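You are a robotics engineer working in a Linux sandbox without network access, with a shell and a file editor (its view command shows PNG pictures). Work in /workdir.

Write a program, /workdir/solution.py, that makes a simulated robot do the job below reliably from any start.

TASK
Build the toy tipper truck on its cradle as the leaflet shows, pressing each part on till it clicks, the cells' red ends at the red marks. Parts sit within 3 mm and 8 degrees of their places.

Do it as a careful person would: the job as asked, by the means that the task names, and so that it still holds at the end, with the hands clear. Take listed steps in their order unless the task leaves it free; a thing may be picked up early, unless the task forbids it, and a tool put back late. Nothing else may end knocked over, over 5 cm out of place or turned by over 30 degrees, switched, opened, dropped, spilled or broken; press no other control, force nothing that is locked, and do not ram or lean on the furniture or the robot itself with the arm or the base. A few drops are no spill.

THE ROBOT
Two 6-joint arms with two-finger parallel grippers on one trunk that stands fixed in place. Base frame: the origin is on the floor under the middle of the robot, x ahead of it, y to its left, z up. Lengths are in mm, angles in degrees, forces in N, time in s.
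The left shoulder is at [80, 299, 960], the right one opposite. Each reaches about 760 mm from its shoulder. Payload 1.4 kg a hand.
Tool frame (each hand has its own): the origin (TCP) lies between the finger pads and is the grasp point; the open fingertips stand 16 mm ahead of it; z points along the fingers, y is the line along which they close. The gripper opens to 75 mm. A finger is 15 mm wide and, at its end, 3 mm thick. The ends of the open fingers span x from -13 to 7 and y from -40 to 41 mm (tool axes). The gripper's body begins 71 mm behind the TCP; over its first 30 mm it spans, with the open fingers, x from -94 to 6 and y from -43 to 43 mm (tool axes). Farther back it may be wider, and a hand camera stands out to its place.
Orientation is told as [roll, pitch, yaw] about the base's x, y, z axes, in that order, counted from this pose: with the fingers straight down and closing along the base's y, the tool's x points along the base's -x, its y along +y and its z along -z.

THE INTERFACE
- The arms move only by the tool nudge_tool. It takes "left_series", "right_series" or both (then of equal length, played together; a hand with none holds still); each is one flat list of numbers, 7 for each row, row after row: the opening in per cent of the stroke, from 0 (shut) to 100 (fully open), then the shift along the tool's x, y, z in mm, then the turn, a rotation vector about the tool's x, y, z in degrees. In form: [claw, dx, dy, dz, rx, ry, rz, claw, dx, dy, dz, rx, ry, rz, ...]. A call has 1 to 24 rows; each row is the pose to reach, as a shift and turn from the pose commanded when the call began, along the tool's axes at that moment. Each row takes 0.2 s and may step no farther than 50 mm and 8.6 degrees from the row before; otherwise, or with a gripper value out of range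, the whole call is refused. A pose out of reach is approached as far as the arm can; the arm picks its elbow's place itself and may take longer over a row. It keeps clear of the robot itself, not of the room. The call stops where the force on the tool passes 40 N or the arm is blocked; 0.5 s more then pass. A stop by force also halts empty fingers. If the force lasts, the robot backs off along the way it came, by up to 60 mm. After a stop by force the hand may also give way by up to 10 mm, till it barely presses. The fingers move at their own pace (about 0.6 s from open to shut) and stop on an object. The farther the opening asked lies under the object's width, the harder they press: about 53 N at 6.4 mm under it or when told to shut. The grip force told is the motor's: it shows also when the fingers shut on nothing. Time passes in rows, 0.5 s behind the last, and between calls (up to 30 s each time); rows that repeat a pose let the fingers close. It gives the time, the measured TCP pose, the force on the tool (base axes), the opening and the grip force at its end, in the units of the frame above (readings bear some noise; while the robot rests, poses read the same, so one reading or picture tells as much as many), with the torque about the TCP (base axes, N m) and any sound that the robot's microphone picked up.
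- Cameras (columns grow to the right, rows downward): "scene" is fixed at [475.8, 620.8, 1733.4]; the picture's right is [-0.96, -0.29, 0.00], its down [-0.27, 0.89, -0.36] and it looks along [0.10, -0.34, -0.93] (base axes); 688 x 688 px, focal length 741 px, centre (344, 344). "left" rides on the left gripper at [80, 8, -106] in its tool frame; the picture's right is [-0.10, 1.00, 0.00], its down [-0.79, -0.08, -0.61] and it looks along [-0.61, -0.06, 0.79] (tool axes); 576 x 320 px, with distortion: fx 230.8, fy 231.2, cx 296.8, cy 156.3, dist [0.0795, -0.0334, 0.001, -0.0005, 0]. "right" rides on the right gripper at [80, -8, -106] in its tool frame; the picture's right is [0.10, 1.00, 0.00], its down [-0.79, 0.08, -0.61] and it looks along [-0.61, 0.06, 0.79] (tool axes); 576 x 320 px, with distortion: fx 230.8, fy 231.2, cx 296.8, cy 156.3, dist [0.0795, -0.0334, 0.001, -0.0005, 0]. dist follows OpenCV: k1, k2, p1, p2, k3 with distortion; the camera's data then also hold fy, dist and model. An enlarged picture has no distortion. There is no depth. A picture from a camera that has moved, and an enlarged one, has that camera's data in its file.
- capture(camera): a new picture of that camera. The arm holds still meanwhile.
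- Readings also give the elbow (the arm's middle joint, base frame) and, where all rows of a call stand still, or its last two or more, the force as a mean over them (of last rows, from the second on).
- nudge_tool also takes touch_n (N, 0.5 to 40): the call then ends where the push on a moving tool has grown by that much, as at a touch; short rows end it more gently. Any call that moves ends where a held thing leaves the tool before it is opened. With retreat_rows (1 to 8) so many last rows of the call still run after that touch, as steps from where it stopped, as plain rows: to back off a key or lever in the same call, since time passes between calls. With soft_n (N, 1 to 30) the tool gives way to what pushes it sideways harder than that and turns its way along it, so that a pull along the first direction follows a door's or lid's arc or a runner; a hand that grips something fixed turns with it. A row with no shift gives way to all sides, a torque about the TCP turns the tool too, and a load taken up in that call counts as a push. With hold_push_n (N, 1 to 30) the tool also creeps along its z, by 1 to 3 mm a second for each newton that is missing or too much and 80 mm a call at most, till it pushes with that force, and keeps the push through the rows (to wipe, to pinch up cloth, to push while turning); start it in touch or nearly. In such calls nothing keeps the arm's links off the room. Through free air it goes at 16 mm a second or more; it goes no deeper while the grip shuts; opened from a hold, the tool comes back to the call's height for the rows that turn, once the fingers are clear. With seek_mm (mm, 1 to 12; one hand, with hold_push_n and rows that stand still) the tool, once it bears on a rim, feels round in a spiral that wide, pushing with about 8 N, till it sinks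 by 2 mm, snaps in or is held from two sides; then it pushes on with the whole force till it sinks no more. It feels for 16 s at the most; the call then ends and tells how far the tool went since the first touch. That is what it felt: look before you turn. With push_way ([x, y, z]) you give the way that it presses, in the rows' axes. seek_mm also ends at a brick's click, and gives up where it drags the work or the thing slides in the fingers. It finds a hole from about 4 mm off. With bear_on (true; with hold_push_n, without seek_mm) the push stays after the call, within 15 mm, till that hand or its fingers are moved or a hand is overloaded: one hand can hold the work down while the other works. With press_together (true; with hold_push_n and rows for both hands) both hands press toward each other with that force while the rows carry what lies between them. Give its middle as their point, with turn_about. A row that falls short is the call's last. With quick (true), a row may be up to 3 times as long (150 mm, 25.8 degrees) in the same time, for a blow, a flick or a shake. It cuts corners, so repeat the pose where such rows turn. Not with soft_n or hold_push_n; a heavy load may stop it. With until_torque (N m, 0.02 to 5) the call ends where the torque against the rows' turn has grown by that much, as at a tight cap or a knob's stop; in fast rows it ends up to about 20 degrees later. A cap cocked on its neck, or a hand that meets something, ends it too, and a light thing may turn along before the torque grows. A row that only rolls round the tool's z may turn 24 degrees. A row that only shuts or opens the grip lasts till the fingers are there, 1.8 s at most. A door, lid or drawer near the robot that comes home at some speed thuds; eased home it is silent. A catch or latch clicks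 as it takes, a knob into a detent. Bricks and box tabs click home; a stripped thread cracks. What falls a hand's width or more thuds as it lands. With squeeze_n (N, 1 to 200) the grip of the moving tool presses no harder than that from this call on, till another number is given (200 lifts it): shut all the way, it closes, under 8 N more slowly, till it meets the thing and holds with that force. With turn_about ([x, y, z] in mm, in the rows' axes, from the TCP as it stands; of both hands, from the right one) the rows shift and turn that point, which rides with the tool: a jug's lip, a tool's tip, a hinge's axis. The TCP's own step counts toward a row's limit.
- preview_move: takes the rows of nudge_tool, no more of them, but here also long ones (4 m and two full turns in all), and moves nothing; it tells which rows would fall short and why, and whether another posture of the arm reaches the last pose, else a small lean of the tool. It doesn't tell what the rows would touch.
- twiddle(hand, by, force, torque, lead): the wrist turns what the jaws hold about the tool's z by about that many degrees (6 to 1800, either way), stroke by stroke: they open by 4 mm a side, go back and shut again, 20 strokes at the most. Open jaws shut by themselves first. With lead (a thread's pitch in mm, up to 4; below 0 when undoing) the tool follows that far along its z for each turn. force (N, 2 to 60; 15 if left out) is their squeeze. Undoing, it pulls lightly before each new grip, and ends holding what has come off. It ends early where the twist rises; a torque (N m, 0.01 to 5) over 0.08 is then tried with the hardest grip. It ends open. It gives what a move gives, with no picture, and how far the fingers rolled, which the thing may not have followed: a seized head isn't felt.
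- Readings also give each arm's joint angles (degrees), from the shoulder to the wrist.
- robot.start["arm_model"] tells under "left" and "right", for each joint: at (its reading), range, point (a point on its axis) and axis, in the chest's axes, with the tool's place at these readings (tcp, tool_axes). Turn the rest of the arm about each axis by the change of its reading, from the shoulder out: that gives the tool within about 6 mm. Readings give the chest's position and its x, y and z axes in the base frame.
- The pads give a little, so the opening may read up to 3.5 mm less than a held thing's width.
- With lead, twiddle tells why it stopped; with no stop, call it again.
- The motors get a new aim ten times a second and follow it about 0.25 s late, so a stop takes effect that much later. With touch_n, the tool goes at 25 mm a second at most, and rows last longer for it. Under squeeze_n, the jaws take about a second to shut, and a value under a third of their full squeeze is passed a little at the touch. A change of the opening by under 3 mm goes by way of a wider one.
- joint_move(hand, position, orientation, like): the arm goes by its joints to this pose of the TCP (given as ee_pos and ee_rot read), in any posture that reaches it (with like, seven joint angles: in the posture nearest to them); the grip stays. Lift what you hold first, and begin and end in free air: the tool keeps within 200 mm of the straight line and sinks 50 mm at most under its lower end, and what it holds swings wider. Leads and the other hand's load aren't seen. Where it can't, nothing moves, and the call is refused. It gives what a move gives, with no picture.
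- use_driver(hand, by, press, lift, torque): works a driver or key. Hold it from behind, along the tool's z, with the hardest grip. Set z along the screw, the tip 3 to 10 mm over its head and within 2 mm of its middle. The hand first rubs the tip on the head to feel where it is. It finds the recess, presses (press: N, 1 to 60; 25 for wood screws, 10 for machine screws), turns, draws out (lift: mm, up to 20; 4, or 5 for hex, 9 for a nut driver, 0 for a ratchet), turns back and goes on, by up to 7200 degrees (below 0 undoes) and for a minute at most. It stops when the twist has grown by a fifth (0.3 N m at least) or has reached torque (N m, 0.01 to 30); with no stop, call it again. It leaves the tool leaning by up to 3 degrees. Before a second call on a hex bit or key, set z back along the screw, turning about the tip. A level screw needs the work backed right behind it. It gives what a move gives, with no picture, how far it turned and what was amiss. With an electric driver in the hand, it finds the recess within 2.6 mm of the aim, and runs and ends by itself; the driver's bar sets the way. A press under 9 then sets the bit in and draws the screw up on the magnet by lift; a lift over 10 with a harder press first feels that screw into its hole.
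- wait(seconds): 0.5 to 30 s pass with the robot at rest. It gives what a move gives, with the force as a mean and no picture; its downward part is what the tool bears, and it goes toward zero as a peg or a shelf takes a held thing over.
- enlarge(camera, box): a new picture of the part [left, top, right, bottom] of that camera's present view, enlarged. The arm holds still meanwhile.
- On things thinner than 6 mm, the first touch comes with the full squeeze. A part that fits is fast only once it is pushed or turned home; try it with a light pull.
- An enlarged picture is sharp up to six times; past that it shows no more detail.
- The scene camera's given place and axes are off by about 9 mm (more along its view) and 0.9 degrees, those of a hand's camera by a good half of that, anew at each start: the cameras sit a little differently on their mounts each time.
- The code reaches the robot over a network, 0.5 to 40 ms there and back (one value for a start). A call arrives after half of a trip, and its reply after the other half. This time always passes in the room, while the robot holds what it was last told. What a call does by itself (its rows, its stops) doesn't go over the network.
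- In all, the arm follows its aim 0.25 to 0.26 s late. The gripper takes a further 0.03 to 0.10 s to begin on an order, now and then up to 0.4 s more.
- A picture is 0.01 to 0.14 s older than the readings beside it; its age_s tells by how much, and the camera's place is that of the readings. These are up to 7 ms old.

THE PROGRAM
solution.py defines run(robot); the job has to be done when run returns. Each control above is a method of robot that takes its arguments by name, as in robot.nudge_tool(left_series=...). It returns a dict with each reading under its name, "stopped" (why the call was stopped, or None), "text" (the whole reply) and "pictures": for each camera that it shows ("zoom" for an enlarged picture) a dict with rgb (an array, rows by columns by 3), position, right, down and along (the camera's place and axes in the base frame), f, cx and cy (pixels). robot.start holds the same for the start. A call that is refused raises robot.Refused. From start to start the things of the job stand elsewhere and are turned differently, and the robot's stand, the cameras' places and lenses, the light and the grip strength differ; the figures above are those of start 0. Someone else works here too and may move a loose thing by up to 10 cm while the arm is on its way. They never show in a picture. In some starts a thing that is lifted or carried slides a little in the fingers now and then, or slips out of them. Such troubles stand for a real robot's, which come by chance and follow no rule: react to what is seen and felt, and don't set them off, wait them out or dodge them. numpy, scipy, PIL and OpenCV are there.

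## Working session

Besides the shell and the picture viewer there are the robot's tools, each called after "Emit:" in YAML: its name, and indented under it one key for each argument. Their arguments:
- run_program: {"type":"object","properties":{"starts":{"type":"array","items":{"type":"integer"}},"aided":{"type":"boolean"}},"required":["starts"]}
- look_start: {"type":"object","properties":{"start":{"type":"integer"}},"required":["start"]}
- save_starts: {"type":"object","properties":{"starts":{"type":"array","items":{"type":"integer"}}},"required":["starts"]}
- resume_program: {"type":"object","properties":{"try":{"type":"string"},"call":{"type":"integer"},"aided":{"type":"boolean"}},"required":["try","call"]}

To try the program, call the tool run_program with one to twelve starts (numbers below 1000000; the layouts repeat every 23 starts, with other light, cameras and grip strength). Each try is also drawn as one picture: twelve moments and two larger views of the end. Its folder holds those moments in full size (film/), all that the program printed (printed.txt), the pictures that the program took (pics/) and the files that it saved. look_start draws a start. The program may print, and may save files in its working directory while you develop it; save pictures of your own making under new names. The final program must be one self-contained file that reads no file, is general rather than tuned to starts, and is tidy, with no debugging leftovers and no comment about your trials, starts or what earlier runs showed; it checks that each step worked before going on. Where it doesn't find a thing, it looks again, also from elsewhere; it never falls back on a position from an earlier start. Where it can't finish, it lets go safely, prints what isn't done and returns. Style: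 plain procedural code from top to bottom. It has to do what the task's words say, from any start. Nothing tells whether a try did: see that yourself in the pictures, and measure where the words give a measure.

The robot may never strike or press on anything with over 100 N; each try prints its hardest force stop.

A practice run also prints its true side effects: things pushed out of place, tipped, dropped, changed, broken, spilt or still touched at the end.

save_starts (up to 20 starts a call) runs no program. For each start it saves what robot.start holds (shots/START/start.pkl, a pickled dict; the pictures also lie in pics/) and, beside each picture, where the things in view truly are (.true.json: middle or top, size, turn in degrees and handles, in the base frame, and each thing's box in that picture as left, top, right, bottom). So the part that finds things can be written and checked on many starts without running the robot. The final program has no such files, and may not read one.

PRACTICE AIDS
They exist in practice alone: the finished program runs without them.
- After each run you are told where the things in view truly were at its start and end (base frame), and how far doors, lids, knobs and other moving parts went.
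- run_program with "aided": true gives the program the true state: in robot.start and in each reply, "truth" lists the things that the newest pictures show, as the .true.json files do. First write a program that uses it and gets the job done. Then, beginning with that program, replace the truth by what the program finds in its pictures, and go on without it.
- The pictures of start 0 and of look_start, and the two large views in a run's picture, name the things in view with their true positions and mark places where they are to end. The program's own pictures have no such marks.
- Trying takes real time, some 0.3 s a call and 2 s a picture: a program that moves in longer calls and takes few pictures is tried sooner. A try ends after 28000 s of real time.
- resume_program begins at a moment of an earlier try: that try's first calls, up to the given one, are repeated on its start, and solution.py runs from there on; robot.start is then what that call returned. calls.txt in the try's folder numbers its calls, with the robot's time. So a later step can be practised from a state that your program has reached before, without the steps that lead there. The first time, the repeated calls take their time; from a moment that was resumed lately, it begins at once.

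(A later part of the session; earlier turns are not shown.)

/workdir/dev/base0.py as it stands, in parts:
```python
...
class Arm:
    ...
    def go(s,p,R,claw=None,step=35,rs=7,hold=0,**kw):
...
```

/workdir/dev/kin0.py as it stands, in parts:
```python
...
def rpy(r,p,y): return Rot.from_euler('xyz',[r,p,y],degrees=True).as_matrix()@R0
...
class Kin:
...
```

View /workdir/v/a.png

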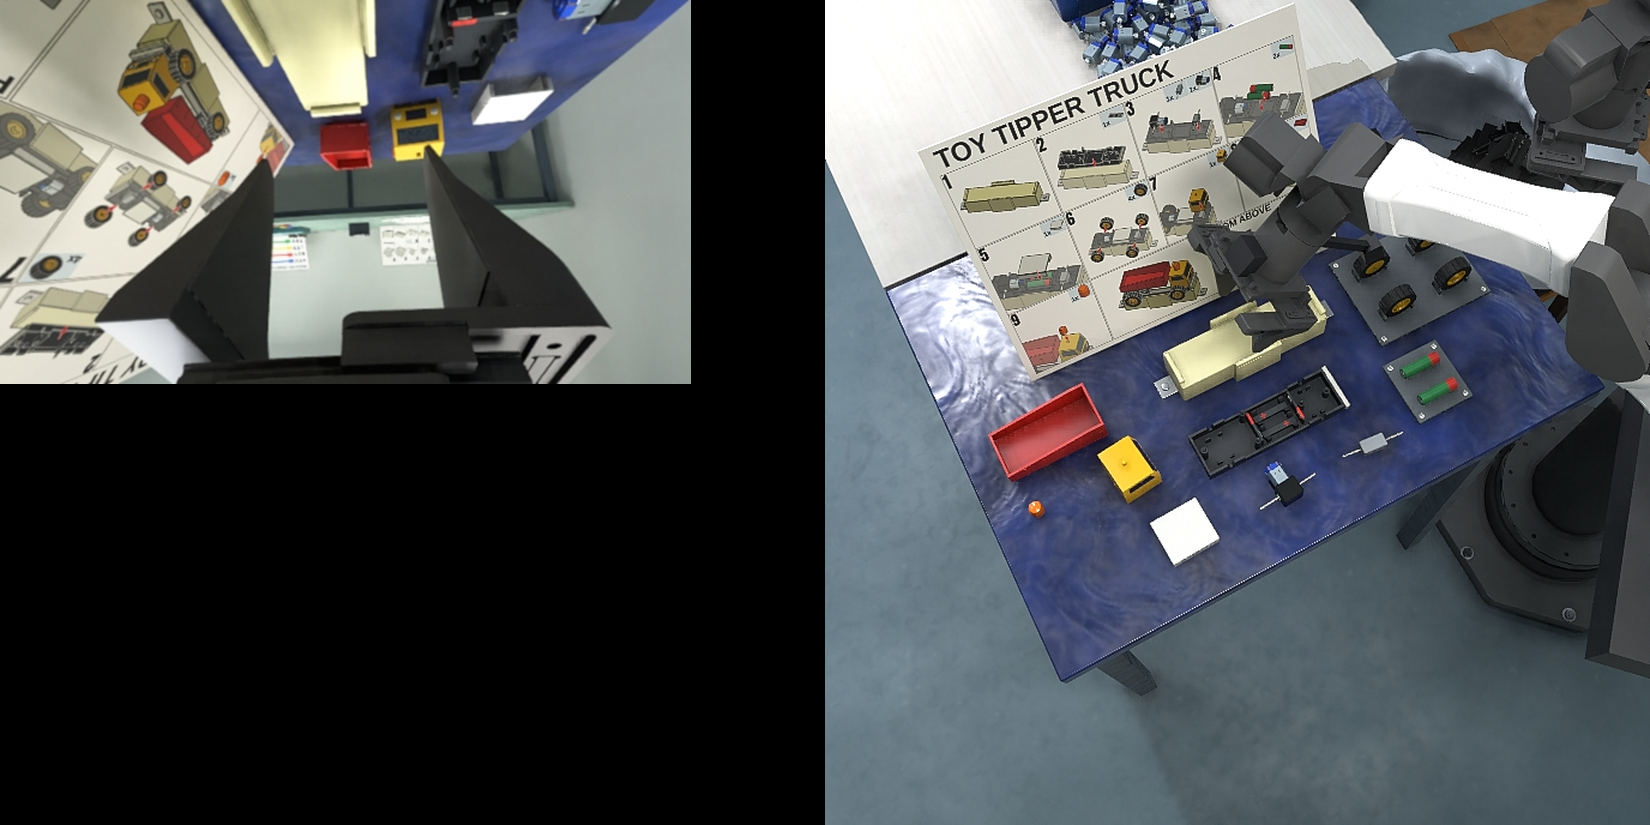

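```bash
cd /workdir; cat dev/base0.py dev/kin0.py > solution.py; cat >> solution.py <<'EOF'
def run(robot):
    L=Arm(robot,'left');K=Kin(robot.start,'left')
    log=[]
    L.go([150,520,1000],rpy(0,0,60))
    r=robot.capture(camera='scene');c=r['pictures']['scene'];T=r['truth']
    log.append(('scene',r))
    def pr(p):
        d=np.array(p)-c['position'];z=d@c['along']
        return c['cx']+c['f']*(d@c['right'])/z,c['cy']+c['f']*(d@c['down'])/z,c['f']/z
    u=np.array([-.7071,-.7071,0])
    items=[('all',[570,220,760],620),('cradle',[603,172,775],280),('rack',[432,23,765],200),('cells',[379,155,760],130),('leaflet',[748,79,881],520)]
    for t in T:
        n=t['name'].split()[-1]
        if n=='chassis':
            items+=[(n,t['centre'],230),(n+'F',t['centre']+50*u,135),(n+'R',t['centre']-50*u,135)]
        elif n in('gearbox','axle','cover','cab','beacon'): items.append((n,t['centre'],130))
        elif n=='bed': items.append((n,t['centre'],170))
    for n,p,w in items:
        x,y,s=pr(p);h=max(57.5,w*s/2)
        x=np.clip(x,h,688-h);y=np.clip(y,h,688-h)
        log.append((n,robot.enlarge(camera='scene',box=[int(x-h),int(y-h),int(x+h),int(y+h)])))
    pickle.dump((T,[(n,list(r['pictures'].values())[0]) for n,r in log]),open('data.pkl','wb'))
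EOF
```

```text
(no output)
```

Emit:
run_program:
  starts: [0,1,2,6,10,11]
  aided: true

```text
start 0: the program ran to its end; ended at 3 s after 16 calls; force stops 0; side effects: none; picture: runs/005_start0/film.png
truly, at the start (base frame, mm): truck chassis middle [546.0, 263.0, 765.0], turned -135.0 degrees; drive gearbox middle [512.0, 330.0, 759.0], turned -40.0 degrees; front axle middle [423.0, 254.0, 755.0], turned -51.0 degrees; truck wheel middle [439.0, 73.0, 776.0], turned -135.0 degrees; truck wheel middle [382.0, 17.0, 776.0], turned -135.0 degrees; truck wheel middle [482.0, 30.0, 776.0], turned -135.0 degrees; truck wheel middle [425.0, -26.0, 776.0], turned -135.0 degrees; pen cell middle [365.0, 169.0, 761.0], turned -135.0 degrees; pen cell middle [393.0, 142.0, 761.0], turned -135.0 degrees; battery cover middle [600.0, 417.0, 758.0], turned -133.0 degrees; truck cab middle [681.0, 368.0, 776.0], turned -128.0 degrees; roof beacon middle [770.0, 439.0, 756.0], turned -136.0 degrees; tipper bed middle [786.0, 354.0, 769.0], turned -135.0 degrees
truly, at the end (base frame, mm): truck chassis middle [546.0, 263.0, 765.0], turned -135.0 degrees; drive gearbox middle [512.0, 330.0, 759.0], turned -40.0 degrees; front axle middle [423.0, 254.0, 755.0], turned -51.0 degrees; truck wheel middle [439.0, 73.0, 776.0], turned -135.0 degrees; truck wheel middle [382.0, 17.0, 776.0], turned -135.0 degrees; truck wheel middle [482.0, 30.0, 776.0], turned -135.0 degrees; truck wheel middle [425.0, -26.0, 776.0], turned -135.0 degrees; pen cell middle [365.0, 169.0, 761.0], turned -135.0 degrees; pen cell middle [393.0, 142.0, 761.0], turned -135.0 degrees; battery cover middle [600.0, 417.0, 758.0], turned -133.0 degrees; truck cab middle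 [681.0, 368.0, 776.0], turned -128.0 degrees; roof beacon middle [770.0, 439.0, 756.0], turned -136.0 degrees; tipper bed middle [786.0, 354.0, 769.0], turned -135.0 degrees

start 1: the program ran to its end; ended at 3 s after 16 calls; force stops 0; side effects: none; picture: runs/005_start1/film.png
truly, at the start (base frame, mm): truck chassis middle [530.0, 240.0, 765.0], turned -133.0 degrees; drive gearbox middle [504.0, 343.0, 759.0], turned -53.0 degrees; front axle middle [421.0, 239.0, 755.0], turned -37.0 degrees; truck wheel middle [439.0, 73.0, 776.0], turned -135.0 degrees; truck wheel middle [382.0, 17.0, 776.0], turned -135.0 degrees; truck wheel middle [482.0, 30.0, 776.0], turned -135.0 degrees; truck wheel middle [425.0, -26.0, 776.0], turned -135.0 degrees; pen cell middle [361.0, 164.0, 761.0], turned -135.0 degrees; pen cell middle [393.0, 142.0, 761.0], turned -135.0 degrees; battery cover middle [556.0, 410.0, 758.0], turned -126.0 degrees; truck cab middle [684.0, 372.0, 776.0], turned -135.0 degrees; roof beacon middle [760.0, 420.0, 756.0], turned -170.0 degrees; tipper bed middle [755.0, 322.0, 769.0], turned -133.0 degrees
truly, at the end (base frame, mm): truck chassis middle [530.0, 240.0, 765.0], turned -133.0 degrees; drive gearbox middle [504.0, 343.0, 759.0], turned -53.0 degrees; front axle middle [421.0, 239.0, 755.0], turned -37.0 degrees; truck wheel middle [439.0, 73.0, 776.0], turned -135.0 degrees; truck wheel middle [382.0, 17.0, 776.0], turned -135.0 degrees; truck wheel middle [482.0, 30.0, 776.0], turned -135.0 degrees; truck wheel middle [425.0, -26.0, 776.0], turned -135.0 degrees; pen cell middle [361.0, 164.0, 761.0], turned -135.0 degrees; pen cell middle [393.0, 142.0, 761.0], turned -135.0 degrees; battery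 cover middle [556.0, 410.0, 758.0], turned -126.0 degrees; truck cab middle [684.0, 372.0, 776.0], turned -135.0 degrees; roof beacon middle [760.0, 420.0, 756.0], turned -170.0 degrees; tipper bed middle [755.0, 322.0, 769.0], turned -133.0 degrees

start 2: the program ran to its end; ended at 3 s after 16 calls; force stops 0; side effects: none; picture: runs/005_start2/film.png
truly, at the start (base frame, mm): truck chassis middle [528.0, 233.0, 765.0], turned -138.0 degrees; drive gearbox middle [488.0, 343.0, 759.0], turned -34.0 degrees; front axle middle [428.0, 238.0, 755.0], turned -48.0 degrees; truck wheel middle [439.0, 73.0, 776.0], turned -135.0 degrees; truck wheel middle [382.0, 17.0, 776.0], turned -135.0 degrees; truck wheel middle [482.0, 30.0, 776.0], turned -135.0 degrees; truck wheel middle [425.0, -26.0, 776.0], turned -135.0 degrees; pen cell middle [365.0, 169.0, 761.0], turned -135.0 degrees; pen cell middle [393.0, 142.0, 761.0], turned -135.0 degrees; battery cover middle [621.0, 419.0, 758.0], turned -137.0 degrees; truck cab middle [683.0, 355.0, 776.0], turned -133.0 degrees; roof beacon middle [686.0, 442.0, 756.0], turned -161.0 degrees; tipper bed middle [781.0, 325.0, 769.0], turned -135.0 degrees
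truly, at the end (base frame, mm): truck chassis middle [528.0, 233.0, 765.0], turned -138.0 degrees; drive gearbox middle [488.0, 343.0, 759.0], turned -34.0 degrees; front axle middle [428.0, 238.0, 755.0], turned -48.0 degrees; truck wheel middle [439.0, 73.0, 776.0], turned -135.0 degrees; truck wheel middle [382.0, 17.0, 776.0], turned -135.0 degrees; truck wheel middle [482.0, 30.0, 776.0], turned -135.0 degrees; truck wheel middle [425.0, -26.0, 776.0], turned -135.0 degrees; pen cell middle [365.0, 169.0, 761.0], turned -135.0 degrees; pen cell middle [393.0, 142.0, 761.0], turned -135.0 degrees; battery cover middle [621.0, 419.0, 758.0], turned -137.0 degrees; truck cab middle [683.0, 355.0, 776.0], turned -133.0 degrees; roof beacon middle [686.0, 442.0, 756.0], turned -161.0 degrees; tipper bed middle [781.0, 325.0, 769.0], turned -135.0 degrees

start 6: the program ran to its end; ended at 3 s after 16 calls; force stops 0; side effects: none; picture: runs/005_start6/film.png
truly, at the start (base frame, mm): truck chassis middle [530.0, 243.0, 765.0], turned -131.0 degrees; drive gearbox middle [512.0, 375.0, 759.0], turned -45.0 degrees; front axle middle [462.0, 280.0, 755.0], turned -53.0 degrees; truck wheel middle [439.0, 73.0, 776.0], turned -135.0 degrees; truck wheel middle [382.0, 17.0, 776.0], turned -135.0 degrees; truck wheel middle [482.0, 30.0, 776.0], turned -135.0 degrees; truck wheel middle [425.0, -26.0, 776.0], turned -135.0 degrees; pen cell middle [365.0, 169.0, 761.0], turned -135.0 degrees; pen cell middle [393.0, 142.0, 761.0], turned -135.0 degrees; battery cover middle [620.0, 428.0, 758.0], turned -134.0 degrees; truck cab middle [684.0, 371.0, 776.0], turned -135.0 degrees; roof beacon middle [745.0, 457.0, 756.0], turned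 -105.0 degrees; tipper bed middle [786.0, 348.0, 769.0], turned -139.0 degrees
truly, at the end (base frame, mm): truck chassis middle [530.0, 243.0, 765.0], turned -131.0 degrees; drive gearbox middle [512.0, 375.0, 759.0], turned -45.0 degrees; front axle middle [462.0, 280.0, 755.0], turned -53.0 degrees; truck wheel middle [439.0, 73.0, 776.0], turned -135.0 degrees; truck wheel middle [382.0, 17.0, 776.0], turned -135.0 degrees; truck wheel middle [482.0, 30.0, 776.0], turned -135.0 degrees; truck wheel middle [425.0, -26.0, 776.0], turned -135.0 degrees; pen cell middle [365.0, 169.0, 761.0], turned -135.0 degrees; pen cell middle [393.0, 142.0, 761.0], turned -135.0 degrees; battery cover middle [620.0, 428.0, 758.0], turned -134.0 degrees; truck cab middle [684.0, 371.0, 776.0], turned -135.0 degrees; roof beacon middle [745.0, 457.0, 756.0], turned -105.0 degrees; tipper bed middle [786.0, 348.0, 769.0], turned -139.0 degrees

start 10: the program ran to its end; ended at 3 s after 16 calls; force stops 0; side effects: none; picture: runs/005_start10/film.png
truly, at the start (base frame, mm): truck chassis middle [547.0, 250.0, 765.0], turned -134.0 degrees; drive gearbox middle [493.0, 334.0, 759.0], turned -35.0 degrees; front axle middle [412.0, 257.0, 755.0], turned -60.0 degrees; truck wheel middle [439.0, 73.0, 776.0], turned -135.0 degrees; truck wheel middle [382.0, 17.0, 776.0], turned -135.0 degrees; truck wheel middle [482.0, 30.0, 776.0], turned -135.0 degrees; truck wheel middle [425.0, -26.0, 776.0], turned -135.0 degrees; pen cell middle [365.0, 169.0, 761.0], turned -135.0 degrees; pen cell middle [393.0, 142.0, 761.0], turned -135.0 degrees; battery cover middle [630.0, 446.0, 758.0], turned -140.0 degrees; truck cab middle [674.0, 365.0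, 776.0], turned -138.0 degrees; roof beacon middle [738.0, 422.0, 756.0], turned -107.0 degrees; tipper bed middle [759.0, 314.0, 769.0], turned -141.0 degrees
truly, at the end (base frame, mm): truck chassis middle [547.0, 250.0, 765.0], turned -134.0 degrees; drive gearbox middle [493.0, 334.0, 759.0], turned -35.0 degrees; front axle middle [412.0, 257.0, 755.0], turned -60.0 degrees; truck wheel middle [439.0, 73.0, 776.0], turned -135.0 degrees; truck wheel middle [382.0, 17.0, 776.0], turned -135.0 degrees; truck wheel middle [482.0, 30.0, 776.0], turned -135.0 degrees; truck wheel middle [425.0, -26.0, 776.0], turned -135.0 degrees; pen cell middle [365.0, 169.0, 761.0], turned -135.0 degrees; pen cell middle [393.0, 142.0, 761.0], turned -135.0 degrees; battery cover middle [630.0, 446.0, 758.0], turned -140.0 degrees; truck cab middle [674.0, 365.0, 776.0], turned -138.0 degrees; roof beacon middle [738.0, 422.0, 756.0], turned -107.0 degrees; tipper bed middle [759.0, 314.0, 769.0], turned -141.0 degrees

start 11: the program ran to its end; ended at 3 s after 16 calls; force stops 0; side effects: none; picture: runs/005_start11/film.png
truly, at the start (base frame, mm): truck chassis middle [559.0, 248.0, 765.0], turned -137.0 degrees; drive gearbox middle [529.0, 358.0, 759.0], turned -68.0 degrees; front axle middle [452.0, 273.0, 755.0], turned -62.0 degrees; truck wheel middle [439.0, 73.0, 776.0], turned -135.0 degrees; truck wheel middle [382.0, 17.0, 776.0], turned -135.0 degrees; truck wheel middle [482.0, 30.0, 776.0], turned -135.0 degrees; truck wheel middle [425.0, -26.0, 776.0], turned -135.0 degrees; pen cell middle [365.0, 169.0, 761.0], turned -135.0 degrees; pen cell middle [393.0, 142.0, 761.0], turned -135.0 degrees; battery cover middle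 [635.0, 415.0, 758.0], turned -110.0 degrees; truck cab middle [686.0, 348.0, 776.0], turned -127.0 degrees; roof beacon middle [758.0, 440.0, 756.0], turned -139.0 degrees; tipper bed middle [763.0, 314.0, 769.0], turned -132.0 degrees
truly, at the end (base frame, mm): truck chassis middle [559.0, 248.0, 765.0], turned -137.0 degrees; drive gearbox middle [529.0, 358.0, 759.0], turned -68.0 degrees; front axle middle [452.0, 273.0, 755.0], turned -62.0 degrees; truck wheel middle [439.0, 73.0, 776.0], turned -135.0 degrees; truck wheel middle [382.0, 17.0, 776.0], turned -135.0 degrees; truck wheel middle [482.0, 30.0, 776.0], turned -135.0 degrees; truck wheel middle [425.0, -26.0, 776.0], turned -135.0 degrees; pen cell middle [365.0, 169.0, 761.0], turned -135.0 degrees; pen cell middle [393.0, 142.0, 761.0], turned -135.0 degrees; battery cover middle [635.0, 415.0, 758.0], turned -110.0 degrees; truck cab middle [686.0, 348.0, 776.0], turned -127.0 degrees; roof beacon middle [758.0, 440.0, 756.0], turned -139.0 degrees; tipper bed middle [763.0, 314.0, 769.0], turned -132.0 degrees
```

```bash
cd /workdir; ls runs; ls -la --time-style=full-iso runs/*/data.pkl; python3 -c "import numba" ; python3 -c "import cv2,scipy,numpy;print(cv2.__version__,scipy.__version__,numpy.__version__)"; pip list 2>/dev/null | head -30; which gcc cc
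```

```text
002_start0
003_start0
004_start0
005_start0
005_start1
005_start10
005_start11
005_start2
005_start6
-rw-r--r-- 1 agent agent 21307864 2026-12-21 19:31:05.673996933 +0000 runs/005_start0/data.pkl
-rw-r--r-- 1 agent agent 21307864 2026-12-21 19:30:27.753994980 +0000 runs/005_start1/data.pkl
-rw-r--r-- 1 agent agent 21307864 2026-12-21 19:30:32.613995230 +0000 runs/005_start10/data.pkl
-rw-r--r-- 1 agent agent 21307864 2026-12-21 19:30:26.377994909 +0000 runs/005_start11/data.pkl
-rw-r--r-- 1 agent agent 21307864 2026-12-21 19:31:05.133996905 +0000 runs/005_start2/data.pkl
-rw-r--r-- 1 agent agent 21307864 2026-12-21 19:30:30.625995128 +0000 runs/005_start6/data.pkl
4.12.0 1.16.1 2.3.5Traceback (most recent call last):
  File "<string>", line 1, in <module>
    import numba
ModuleNotFoundError: No module named 'numba'
which: no gcc in (/usr/local/sbin:/usr/local/bin:/usr/sbin:/usr/bin:/sbin:/bin)
which: no cc in (/usr/local/sbin:/usr/local/bin:/usr/sbin:/usr/bin:/sbin:/bin)
```

```bash
cd /workdir; df -h . | tail -1; cat > dev/dd.py <<'EOF'
import pickle,numpy as np,cv2
def load(s,run='005'):
    T,P=pickle.load(open(f'/workdir/runs/{run}_start{s}/data.pkl','rb'))
    return {t['name'].split()[-1]:t for t in T},dict(P)
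def save(name,ims,cols,scale=1,gamma=1):
    ims=[cv2.resize(np.ascontiguousarray(i),None,fx=scale,fy=scale,interpolation=cv2.INTER_CUBIC if scale>1 else cv2.INTER_AREA) if scale!=1 else i for i in ims]
    h=max(i.shape[0] for i in ims);w=max(i.shape[1] for i in ims);rows=-(-len(ims)//cols)
    M=np.zeros((h*rows,w*cols,3),np.uint8)
    for k,i in enumerate(ims): M[k//cols*h:k//cols*h+i.shape[0],k%cols*w:k%cols*w+i.shape[1]]=i
    if gamma!=1: M=(255*(M/255.)**gamma).astype(np.uint8)
    cv2.imwrite('/workdir/v/'+name+'.png',M[...,::-1])
EOF
cd dev; python3 -c "
from dd import *
save('a',[load(s)[1][n]['rgb'] for s in (2,10) for n in ('chassisR','chassisF')],2,1,0.6)
save('b',[load(s)[1][n]['rgb'][170:520,130:560] for n in ('gearbox','axle','cover') for s in (2,10,6) ],3,1.1,0.7)
"
```

```text
/dev/vda        252G  1.6G   80G   2% /
```

View /workdir/v/a.png

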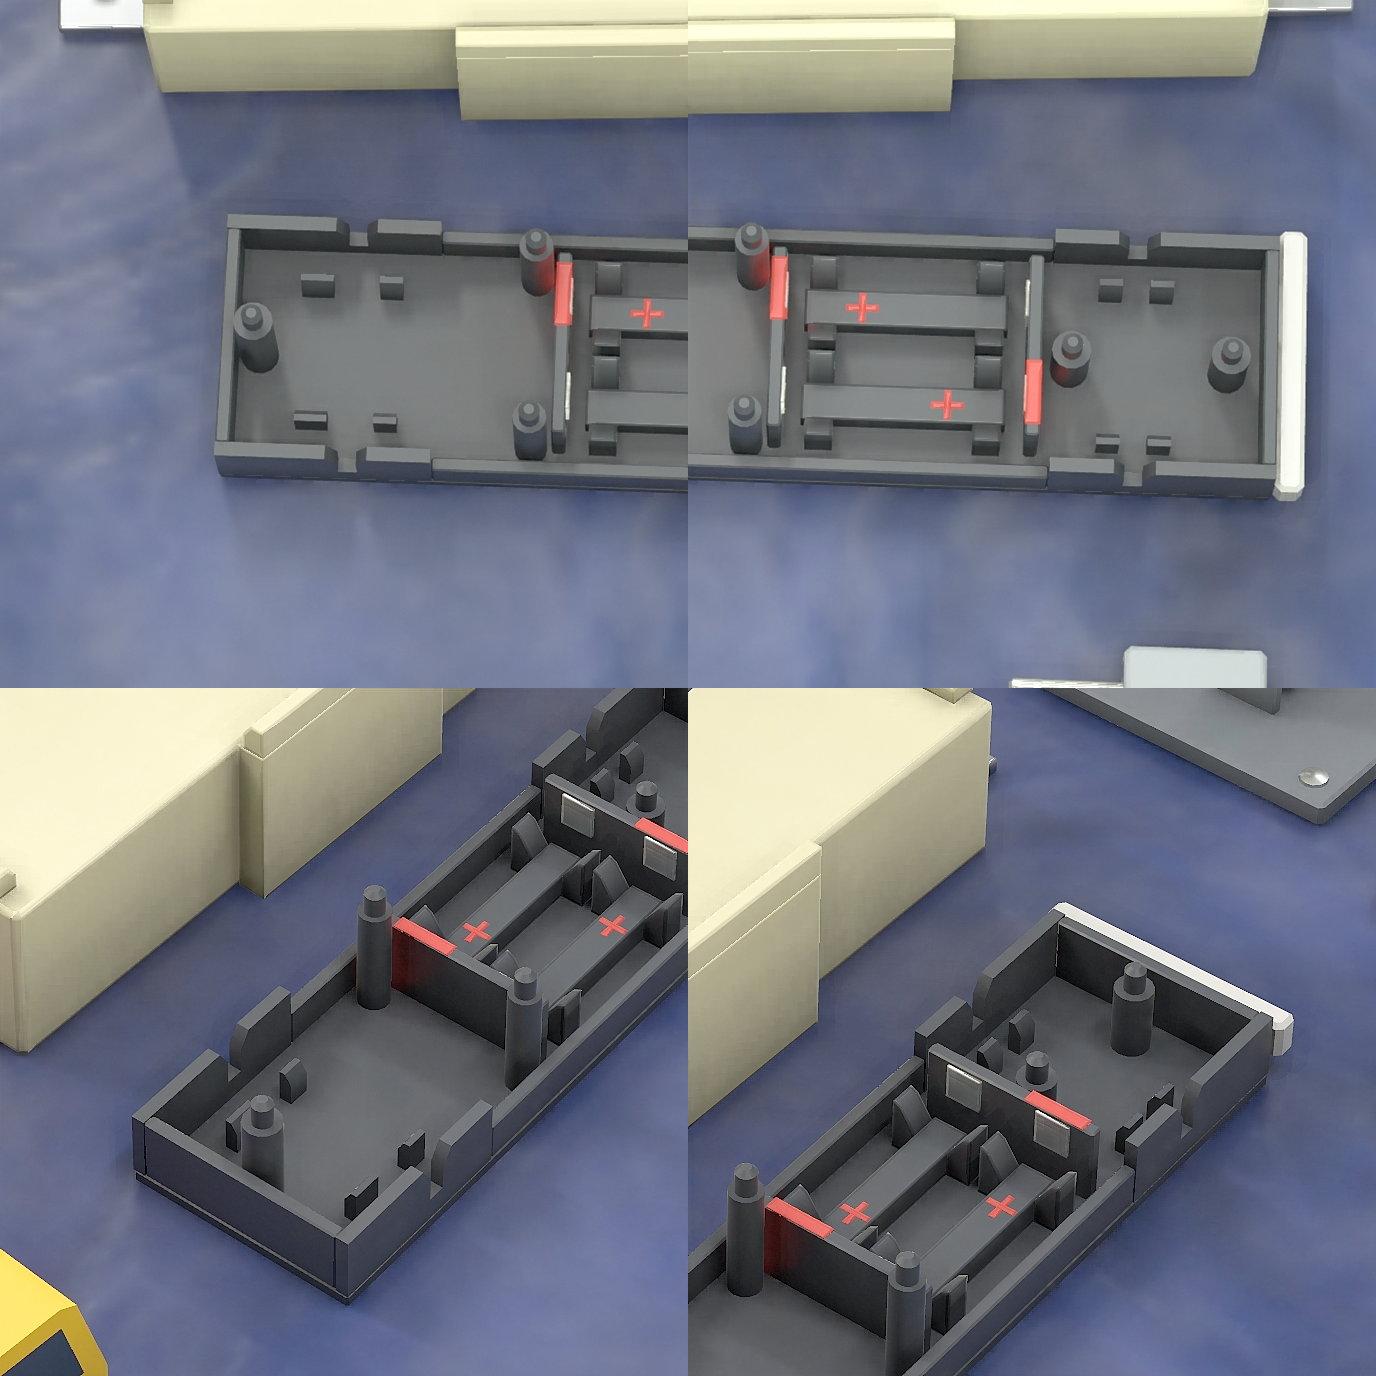

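View /workdir/v/b.png

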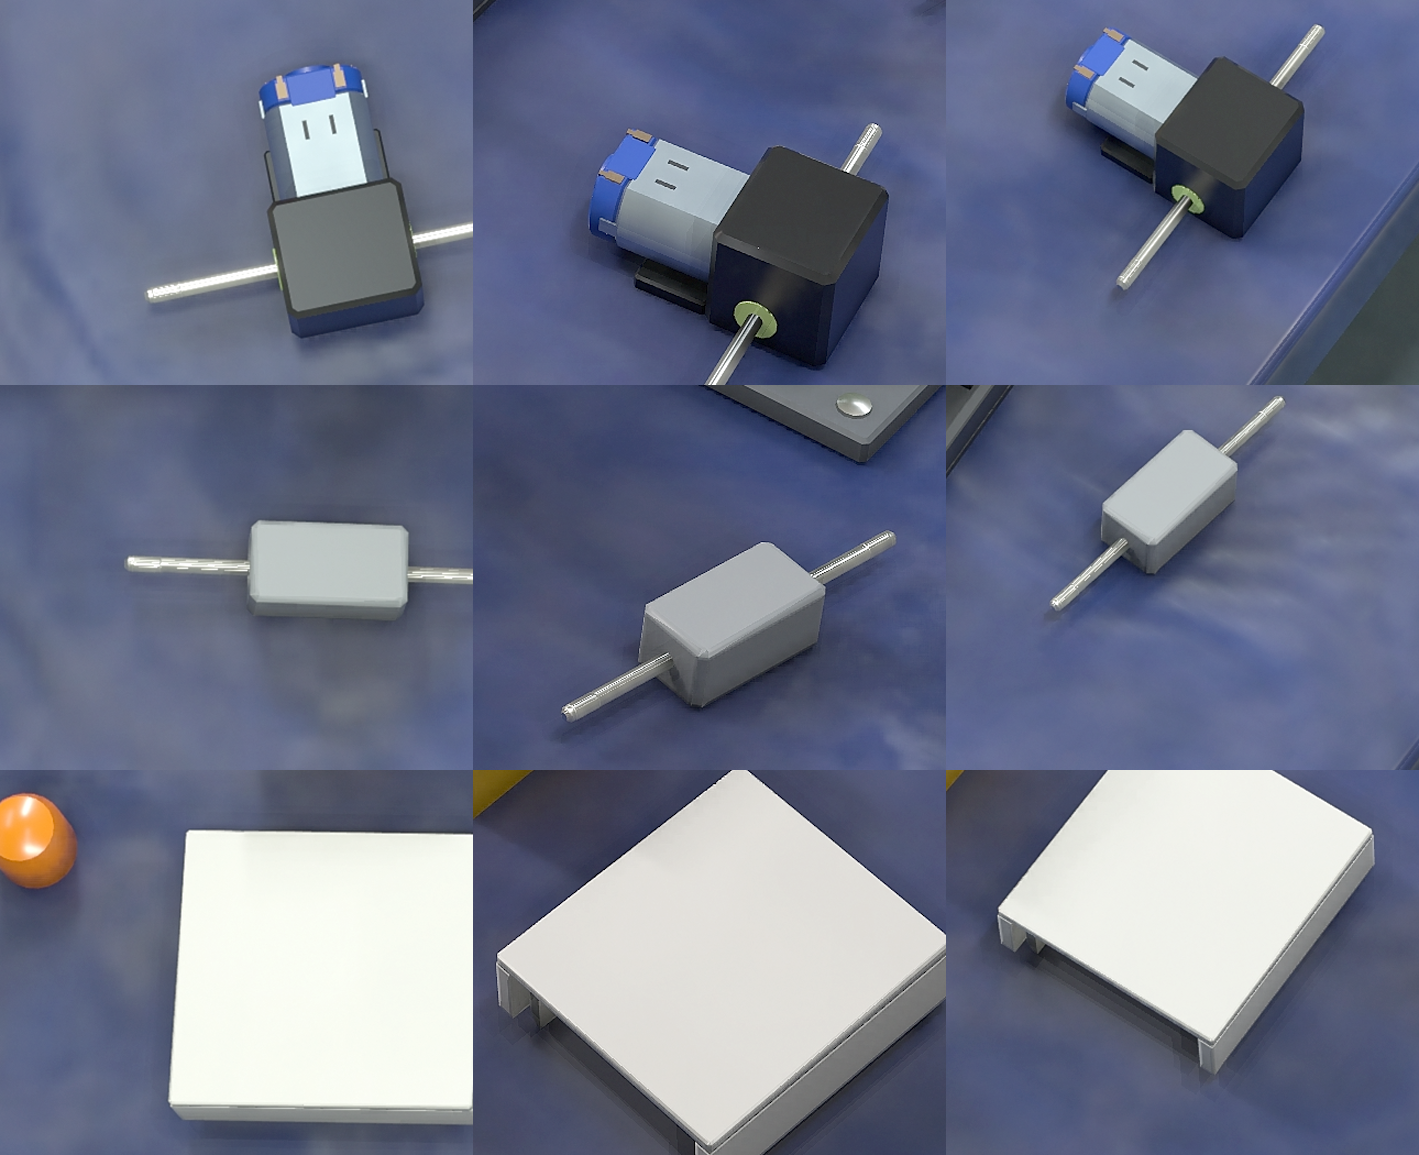

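```bash
cd /workdir/dev; cat > cal0.py <<'EOF'
from dd import *
import json
from scipy.optimize import least_squares
from scipy.spatial.transform import Rotation as Rot
np.set_printoptions(suppress=True,linewidth=200,precision=2)
S=[0,1,2,6,10,11]
D={s:load(s) for s in S}
def camR(c): return np.array([c['right'],c['down'],c['along']]).T
sift=cv2.SIFT_create(4000)
F={}
for s in S:
    g=cv2.cvtColor(D[s][1]['leaflet']['rgb'],cv2.COLOR_RGB2GRAY);k,d=sift.detectAndCompute(g,None)
    c=D[s][1]['leaflet'];F[s]=((np.array([x.pt for x in k])+0.5-[c['cx'],c['cy']])/c['f'],d)
M=[]
for i,a in enumerate(S):
    for b in S[i+1:]:
        m=[x for x,y in cv2.BFMatcher().knnMatch(F[a][1],F[b][1],k=2) if x.distance<0.7*y.distance]
        pa=F[a][0][[x.queryIdx for x in m]];pb=F[b][0][[x.trainIdx for x in m]]
        H,ok=cv2.findHomography(pa,pb,cv2.RANSAC,0.0007);ok=ok.ravel()>0
        M.append((a,b,pa[ok][:150],pb[ok][:150]))
B={s:[t for t in json.load(open(f'/workdir/shots/{s}/pics/000_scene.true.json'))['things'] if t['name'].split()[-1] in('beacon','cover','axle','cell','wheel','chassis','cab')] for s in S}
def cams(x):
    return {s:(Rot.from_rotvec(x[6*i:6*i+3]).as_matrix()@camR(D[s][1]['scene']),D[s][1]['scene']['position']+x[6*i+3:6*i+6]) for i,s in enumerate(S)}
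def res(x):
    C=cams(x);r=[];n=np.array([np.cos(x[-3])*np.cos(x[-2]),np.sin(x[-3])*np.cos(x[-2]),np.sin(x[-2])]);d=n@[680,145,748]+x[-1]
    def hit(s,p):
        R,t=C[s];v=np.c_[p,np.ones(len(p))]@R.T;return t+v*((d-t@n)/(v@n))[:,None]
    for a,b,pa,pb in M: r.append(((hit(a,pa)-hit(b,pb))/0.4).ravel())
    for i,s in enumerate(S):
        r.append(x[6*i:6*i+3]/0.01);r.append(x[6*i+3:6*i+6]/8)
        c=D[s][1]['scene'];R,t=C[s]
        for th in B[s]:
            v=(np.array(th['centre'])-t)@R;b=th['box']
            r.append((v[:2]/v[2]*c['f']+[c['cx'],c['cy']]-[(b[0]+b[2])/2,(b[1]+b[3])/2])/0.5)
    return np.concatenate(r)
o=least_squares(res,np.r_[np.zeros(36),np.radians(135),np.radians(25),0],loss='cauchy',x_scale='jac')
print(o.x[:36].reshape(6,6)*[57.3,57.3,57.3,1,1,1],np.degrees(o.x[-3:-1]),o.x[-1],np.median(abs(o.fun)))
pickle.dump(cams(o.x),open('cams0.pkl','wb'))
EOF
python3 cal0.py
cat >> dd.py <<'EOF'
def Rz(a):
    a=np.radians(a);return np.array([[np.cos(a),-np.sin(a),0],[np.sin(a),np.cos(a),0],[0,0,1]])
def ortho(pic,cam,org,ax,ay,xr,yr,k,grid=10,gamma=1):
    R,t=cam
    xs=np.arange(xr[0],xr[1],1/k);ys=np.arange(yr[1],yr[0],-1/k)
    X,Y=np.meshgrid(xs,ys);P=np.array(org)+X[...,None]*ax+Y[...,None]*ay
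    v=(P-t)@R
    im=cv2.remap(pic['rgb'],(v[...,0]/v[...,2]*pic['f']+pic['cx']-.5).astype('f4'),(v[...,1]/v[...,2]*pic['f']+pic['cy']-.5).astype('f4'),cv2.INTER_CUBIC)
    im=(255*(im/255.)**gamma).astype(np.uint8);o=im.copy()
    for x in range(int(np.ceil(xr[0]/grid))*grid,int(xr[1]),grid):
        i=int(round((x-xr[0])*k));cv2.line(o,(i,0),(i,im.shape[0]),(0,255,0),1);cv2.putText(im,str(x),(i-10,12),0,0.4,(255,255,0),1)
    for y in range(int(np.ceil(yr[0]/grid))*grid,int(yr[1]),grid):
        i=int(round((yr[1]-y)*k));cv2.line(o,(0,i),(im.shape[1],i),(0,255,0),1);cv2.putText(im,str(y),(0,i+4),0,0.4,(255,255,0),1)
    return cv2.addWeighted(im,0.8,o,0.2,0)
EOF
python3 -c "
from dd import *
C=pickle.load(open('cams0.pkl','rb'))
T,P=load(2);t=T['chassis'];R=Rz(t['yaw']);o=np.array(t['centre'])*[1,1,0]+[0,0,748]
ims=[ortho(P['chassis'],C[2],o+[0,0,14],R[:,0],R[:,1],(-100,100),(-34,34),7,gamma=.6)]
T,P=load(10);t=T['chassis'];R=Rz(t['yaw']);o=np.array(t['centre'])*[1,1,0]+[0,0,748]
ims+=[ortho(P['chassis'],C[10],o-R[:,1]*27,R[:,0],R[:,2],(-100,100),(-4,24),7,gamma=.6)]
ims+=[ortho(P['chassis'],C[10],o,R[:,0],R[:,2],(-100,100),(-4,40),7,gamma=.6)]
R=Rz(-135);o=np.array([603,172,748])
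ims+=[ortho(P['cradle'],C[10],o-R[:,1]*27,R[:,0],R[:,2],(-120,120),(-8,60),5.8,gamma=1.5)]
save('a',[np.vstack([i[:,:1390] for i in ims])],1)
"
```

```text
Traceback (most recent call last):
  File "/workdir/dev/cal0.py", line 36, in <module>
    o=least_squares(res,np.r_[np.zeros(36),np.radians(135),np.radians(25),0],loss='cauchy',x_scale='jac')
  File "/workdir/dev/cal0.py", line 33, in res
    v=(np.array(th['centre'])-t)@R;b=th['box']
                                     ~~^^^^^^^
KeyError: 'box'
Traceback (most recent call last):
  File "<string>", line 3, in <module>
    C=pickle.load(open('cams0.pkl','rb'))
                  ~~~~^^^^^^^^^^^^^^^^^^
FileNotFoundError: [Errno 2] No such file or directory: 'cams0.pkl'
```

View /workdir/v/a.png

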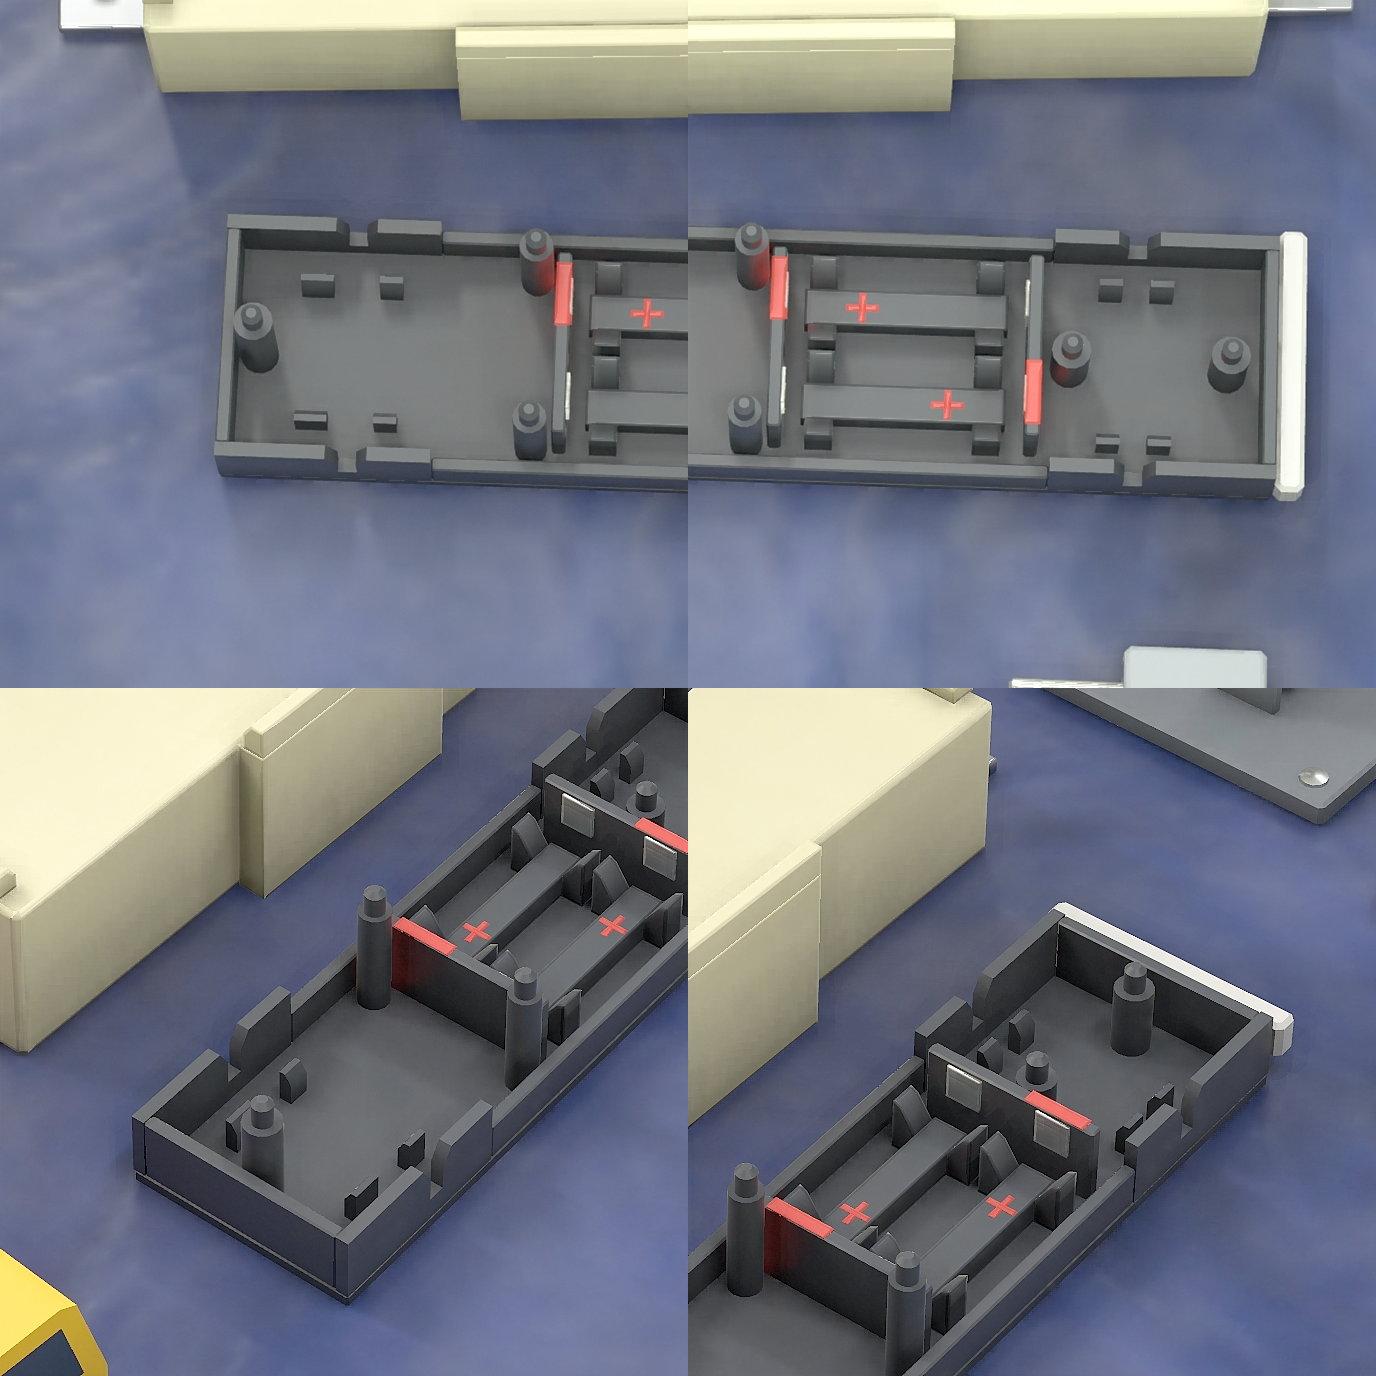

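```bash
cd /workdir/dev; sed -i "s/if t\['name'\].split()\[-1\] in(/if 'box' in t and t['name'].split()[-1] in(/" cal0.py; python3 cal0.py && cat > o1.py <<'EOF'
from dd import *
C=pickle.load(open('cams0.pkl','rb'))
T,P=load(2);t=T['chassis'];R=Rz(t['yaw']);o=np.array(t['centre'])*[1,1,0]+[0,0,748]
ims=[ortho(P['chassis'],C[2],o+[0,0,14],R[:,0],R[:,1],(-100,100),(-34,34),7,gamma=.6)]
T,P=load(10);t=T['chassis'];R=Rz(t['yaw']);o=np.array(t['centre'])*[1,1,0]+[0,0,748]
ims+=[ortho(P['chassis'],C[10],o-R[:,1]*27,R[:,0],R[:,2],(-100,100),(-4,24),7,gamma=.6)]
ims+=[ortho(P['chassis'],C[10],o,R[:,0],R[:,2],(-100,100),(-4,40),7,gamma=.6)]
R=Rz(-135);o=np.array([603,172,748])
ims+=[ortho(P['cradle'],C[10],o-R[:,1]*27,R[:,0],R[:,2],(-120,120),(-8,60),5.8,gamma=1.5)]
save('a',[np.vstack([i[:,:1390] for i in ims])],1)
EOF
rm -f ../v/a.png; python3 o1.py
```

```text
[[ -0.4    0.72   1.51 -31.14 -30.28  -9.24]
 [ -0.06   1.02  -1.04  -1.65  -5.96 -25.23]
 [  0.5   -0.42  -2.11  13.87   8.45  -4.13]
 [ -0.08  -0.38   0.21  -8.09  19.41 -18.81]
 [  0.18   1.25   3.   -23.65  -9.57  10.79]
 [ -0.15   0.44  -1.26   3.37  -3.1  -11.79]] [135.2   29.92] 21.55410644134863 0.26788576977494927
```

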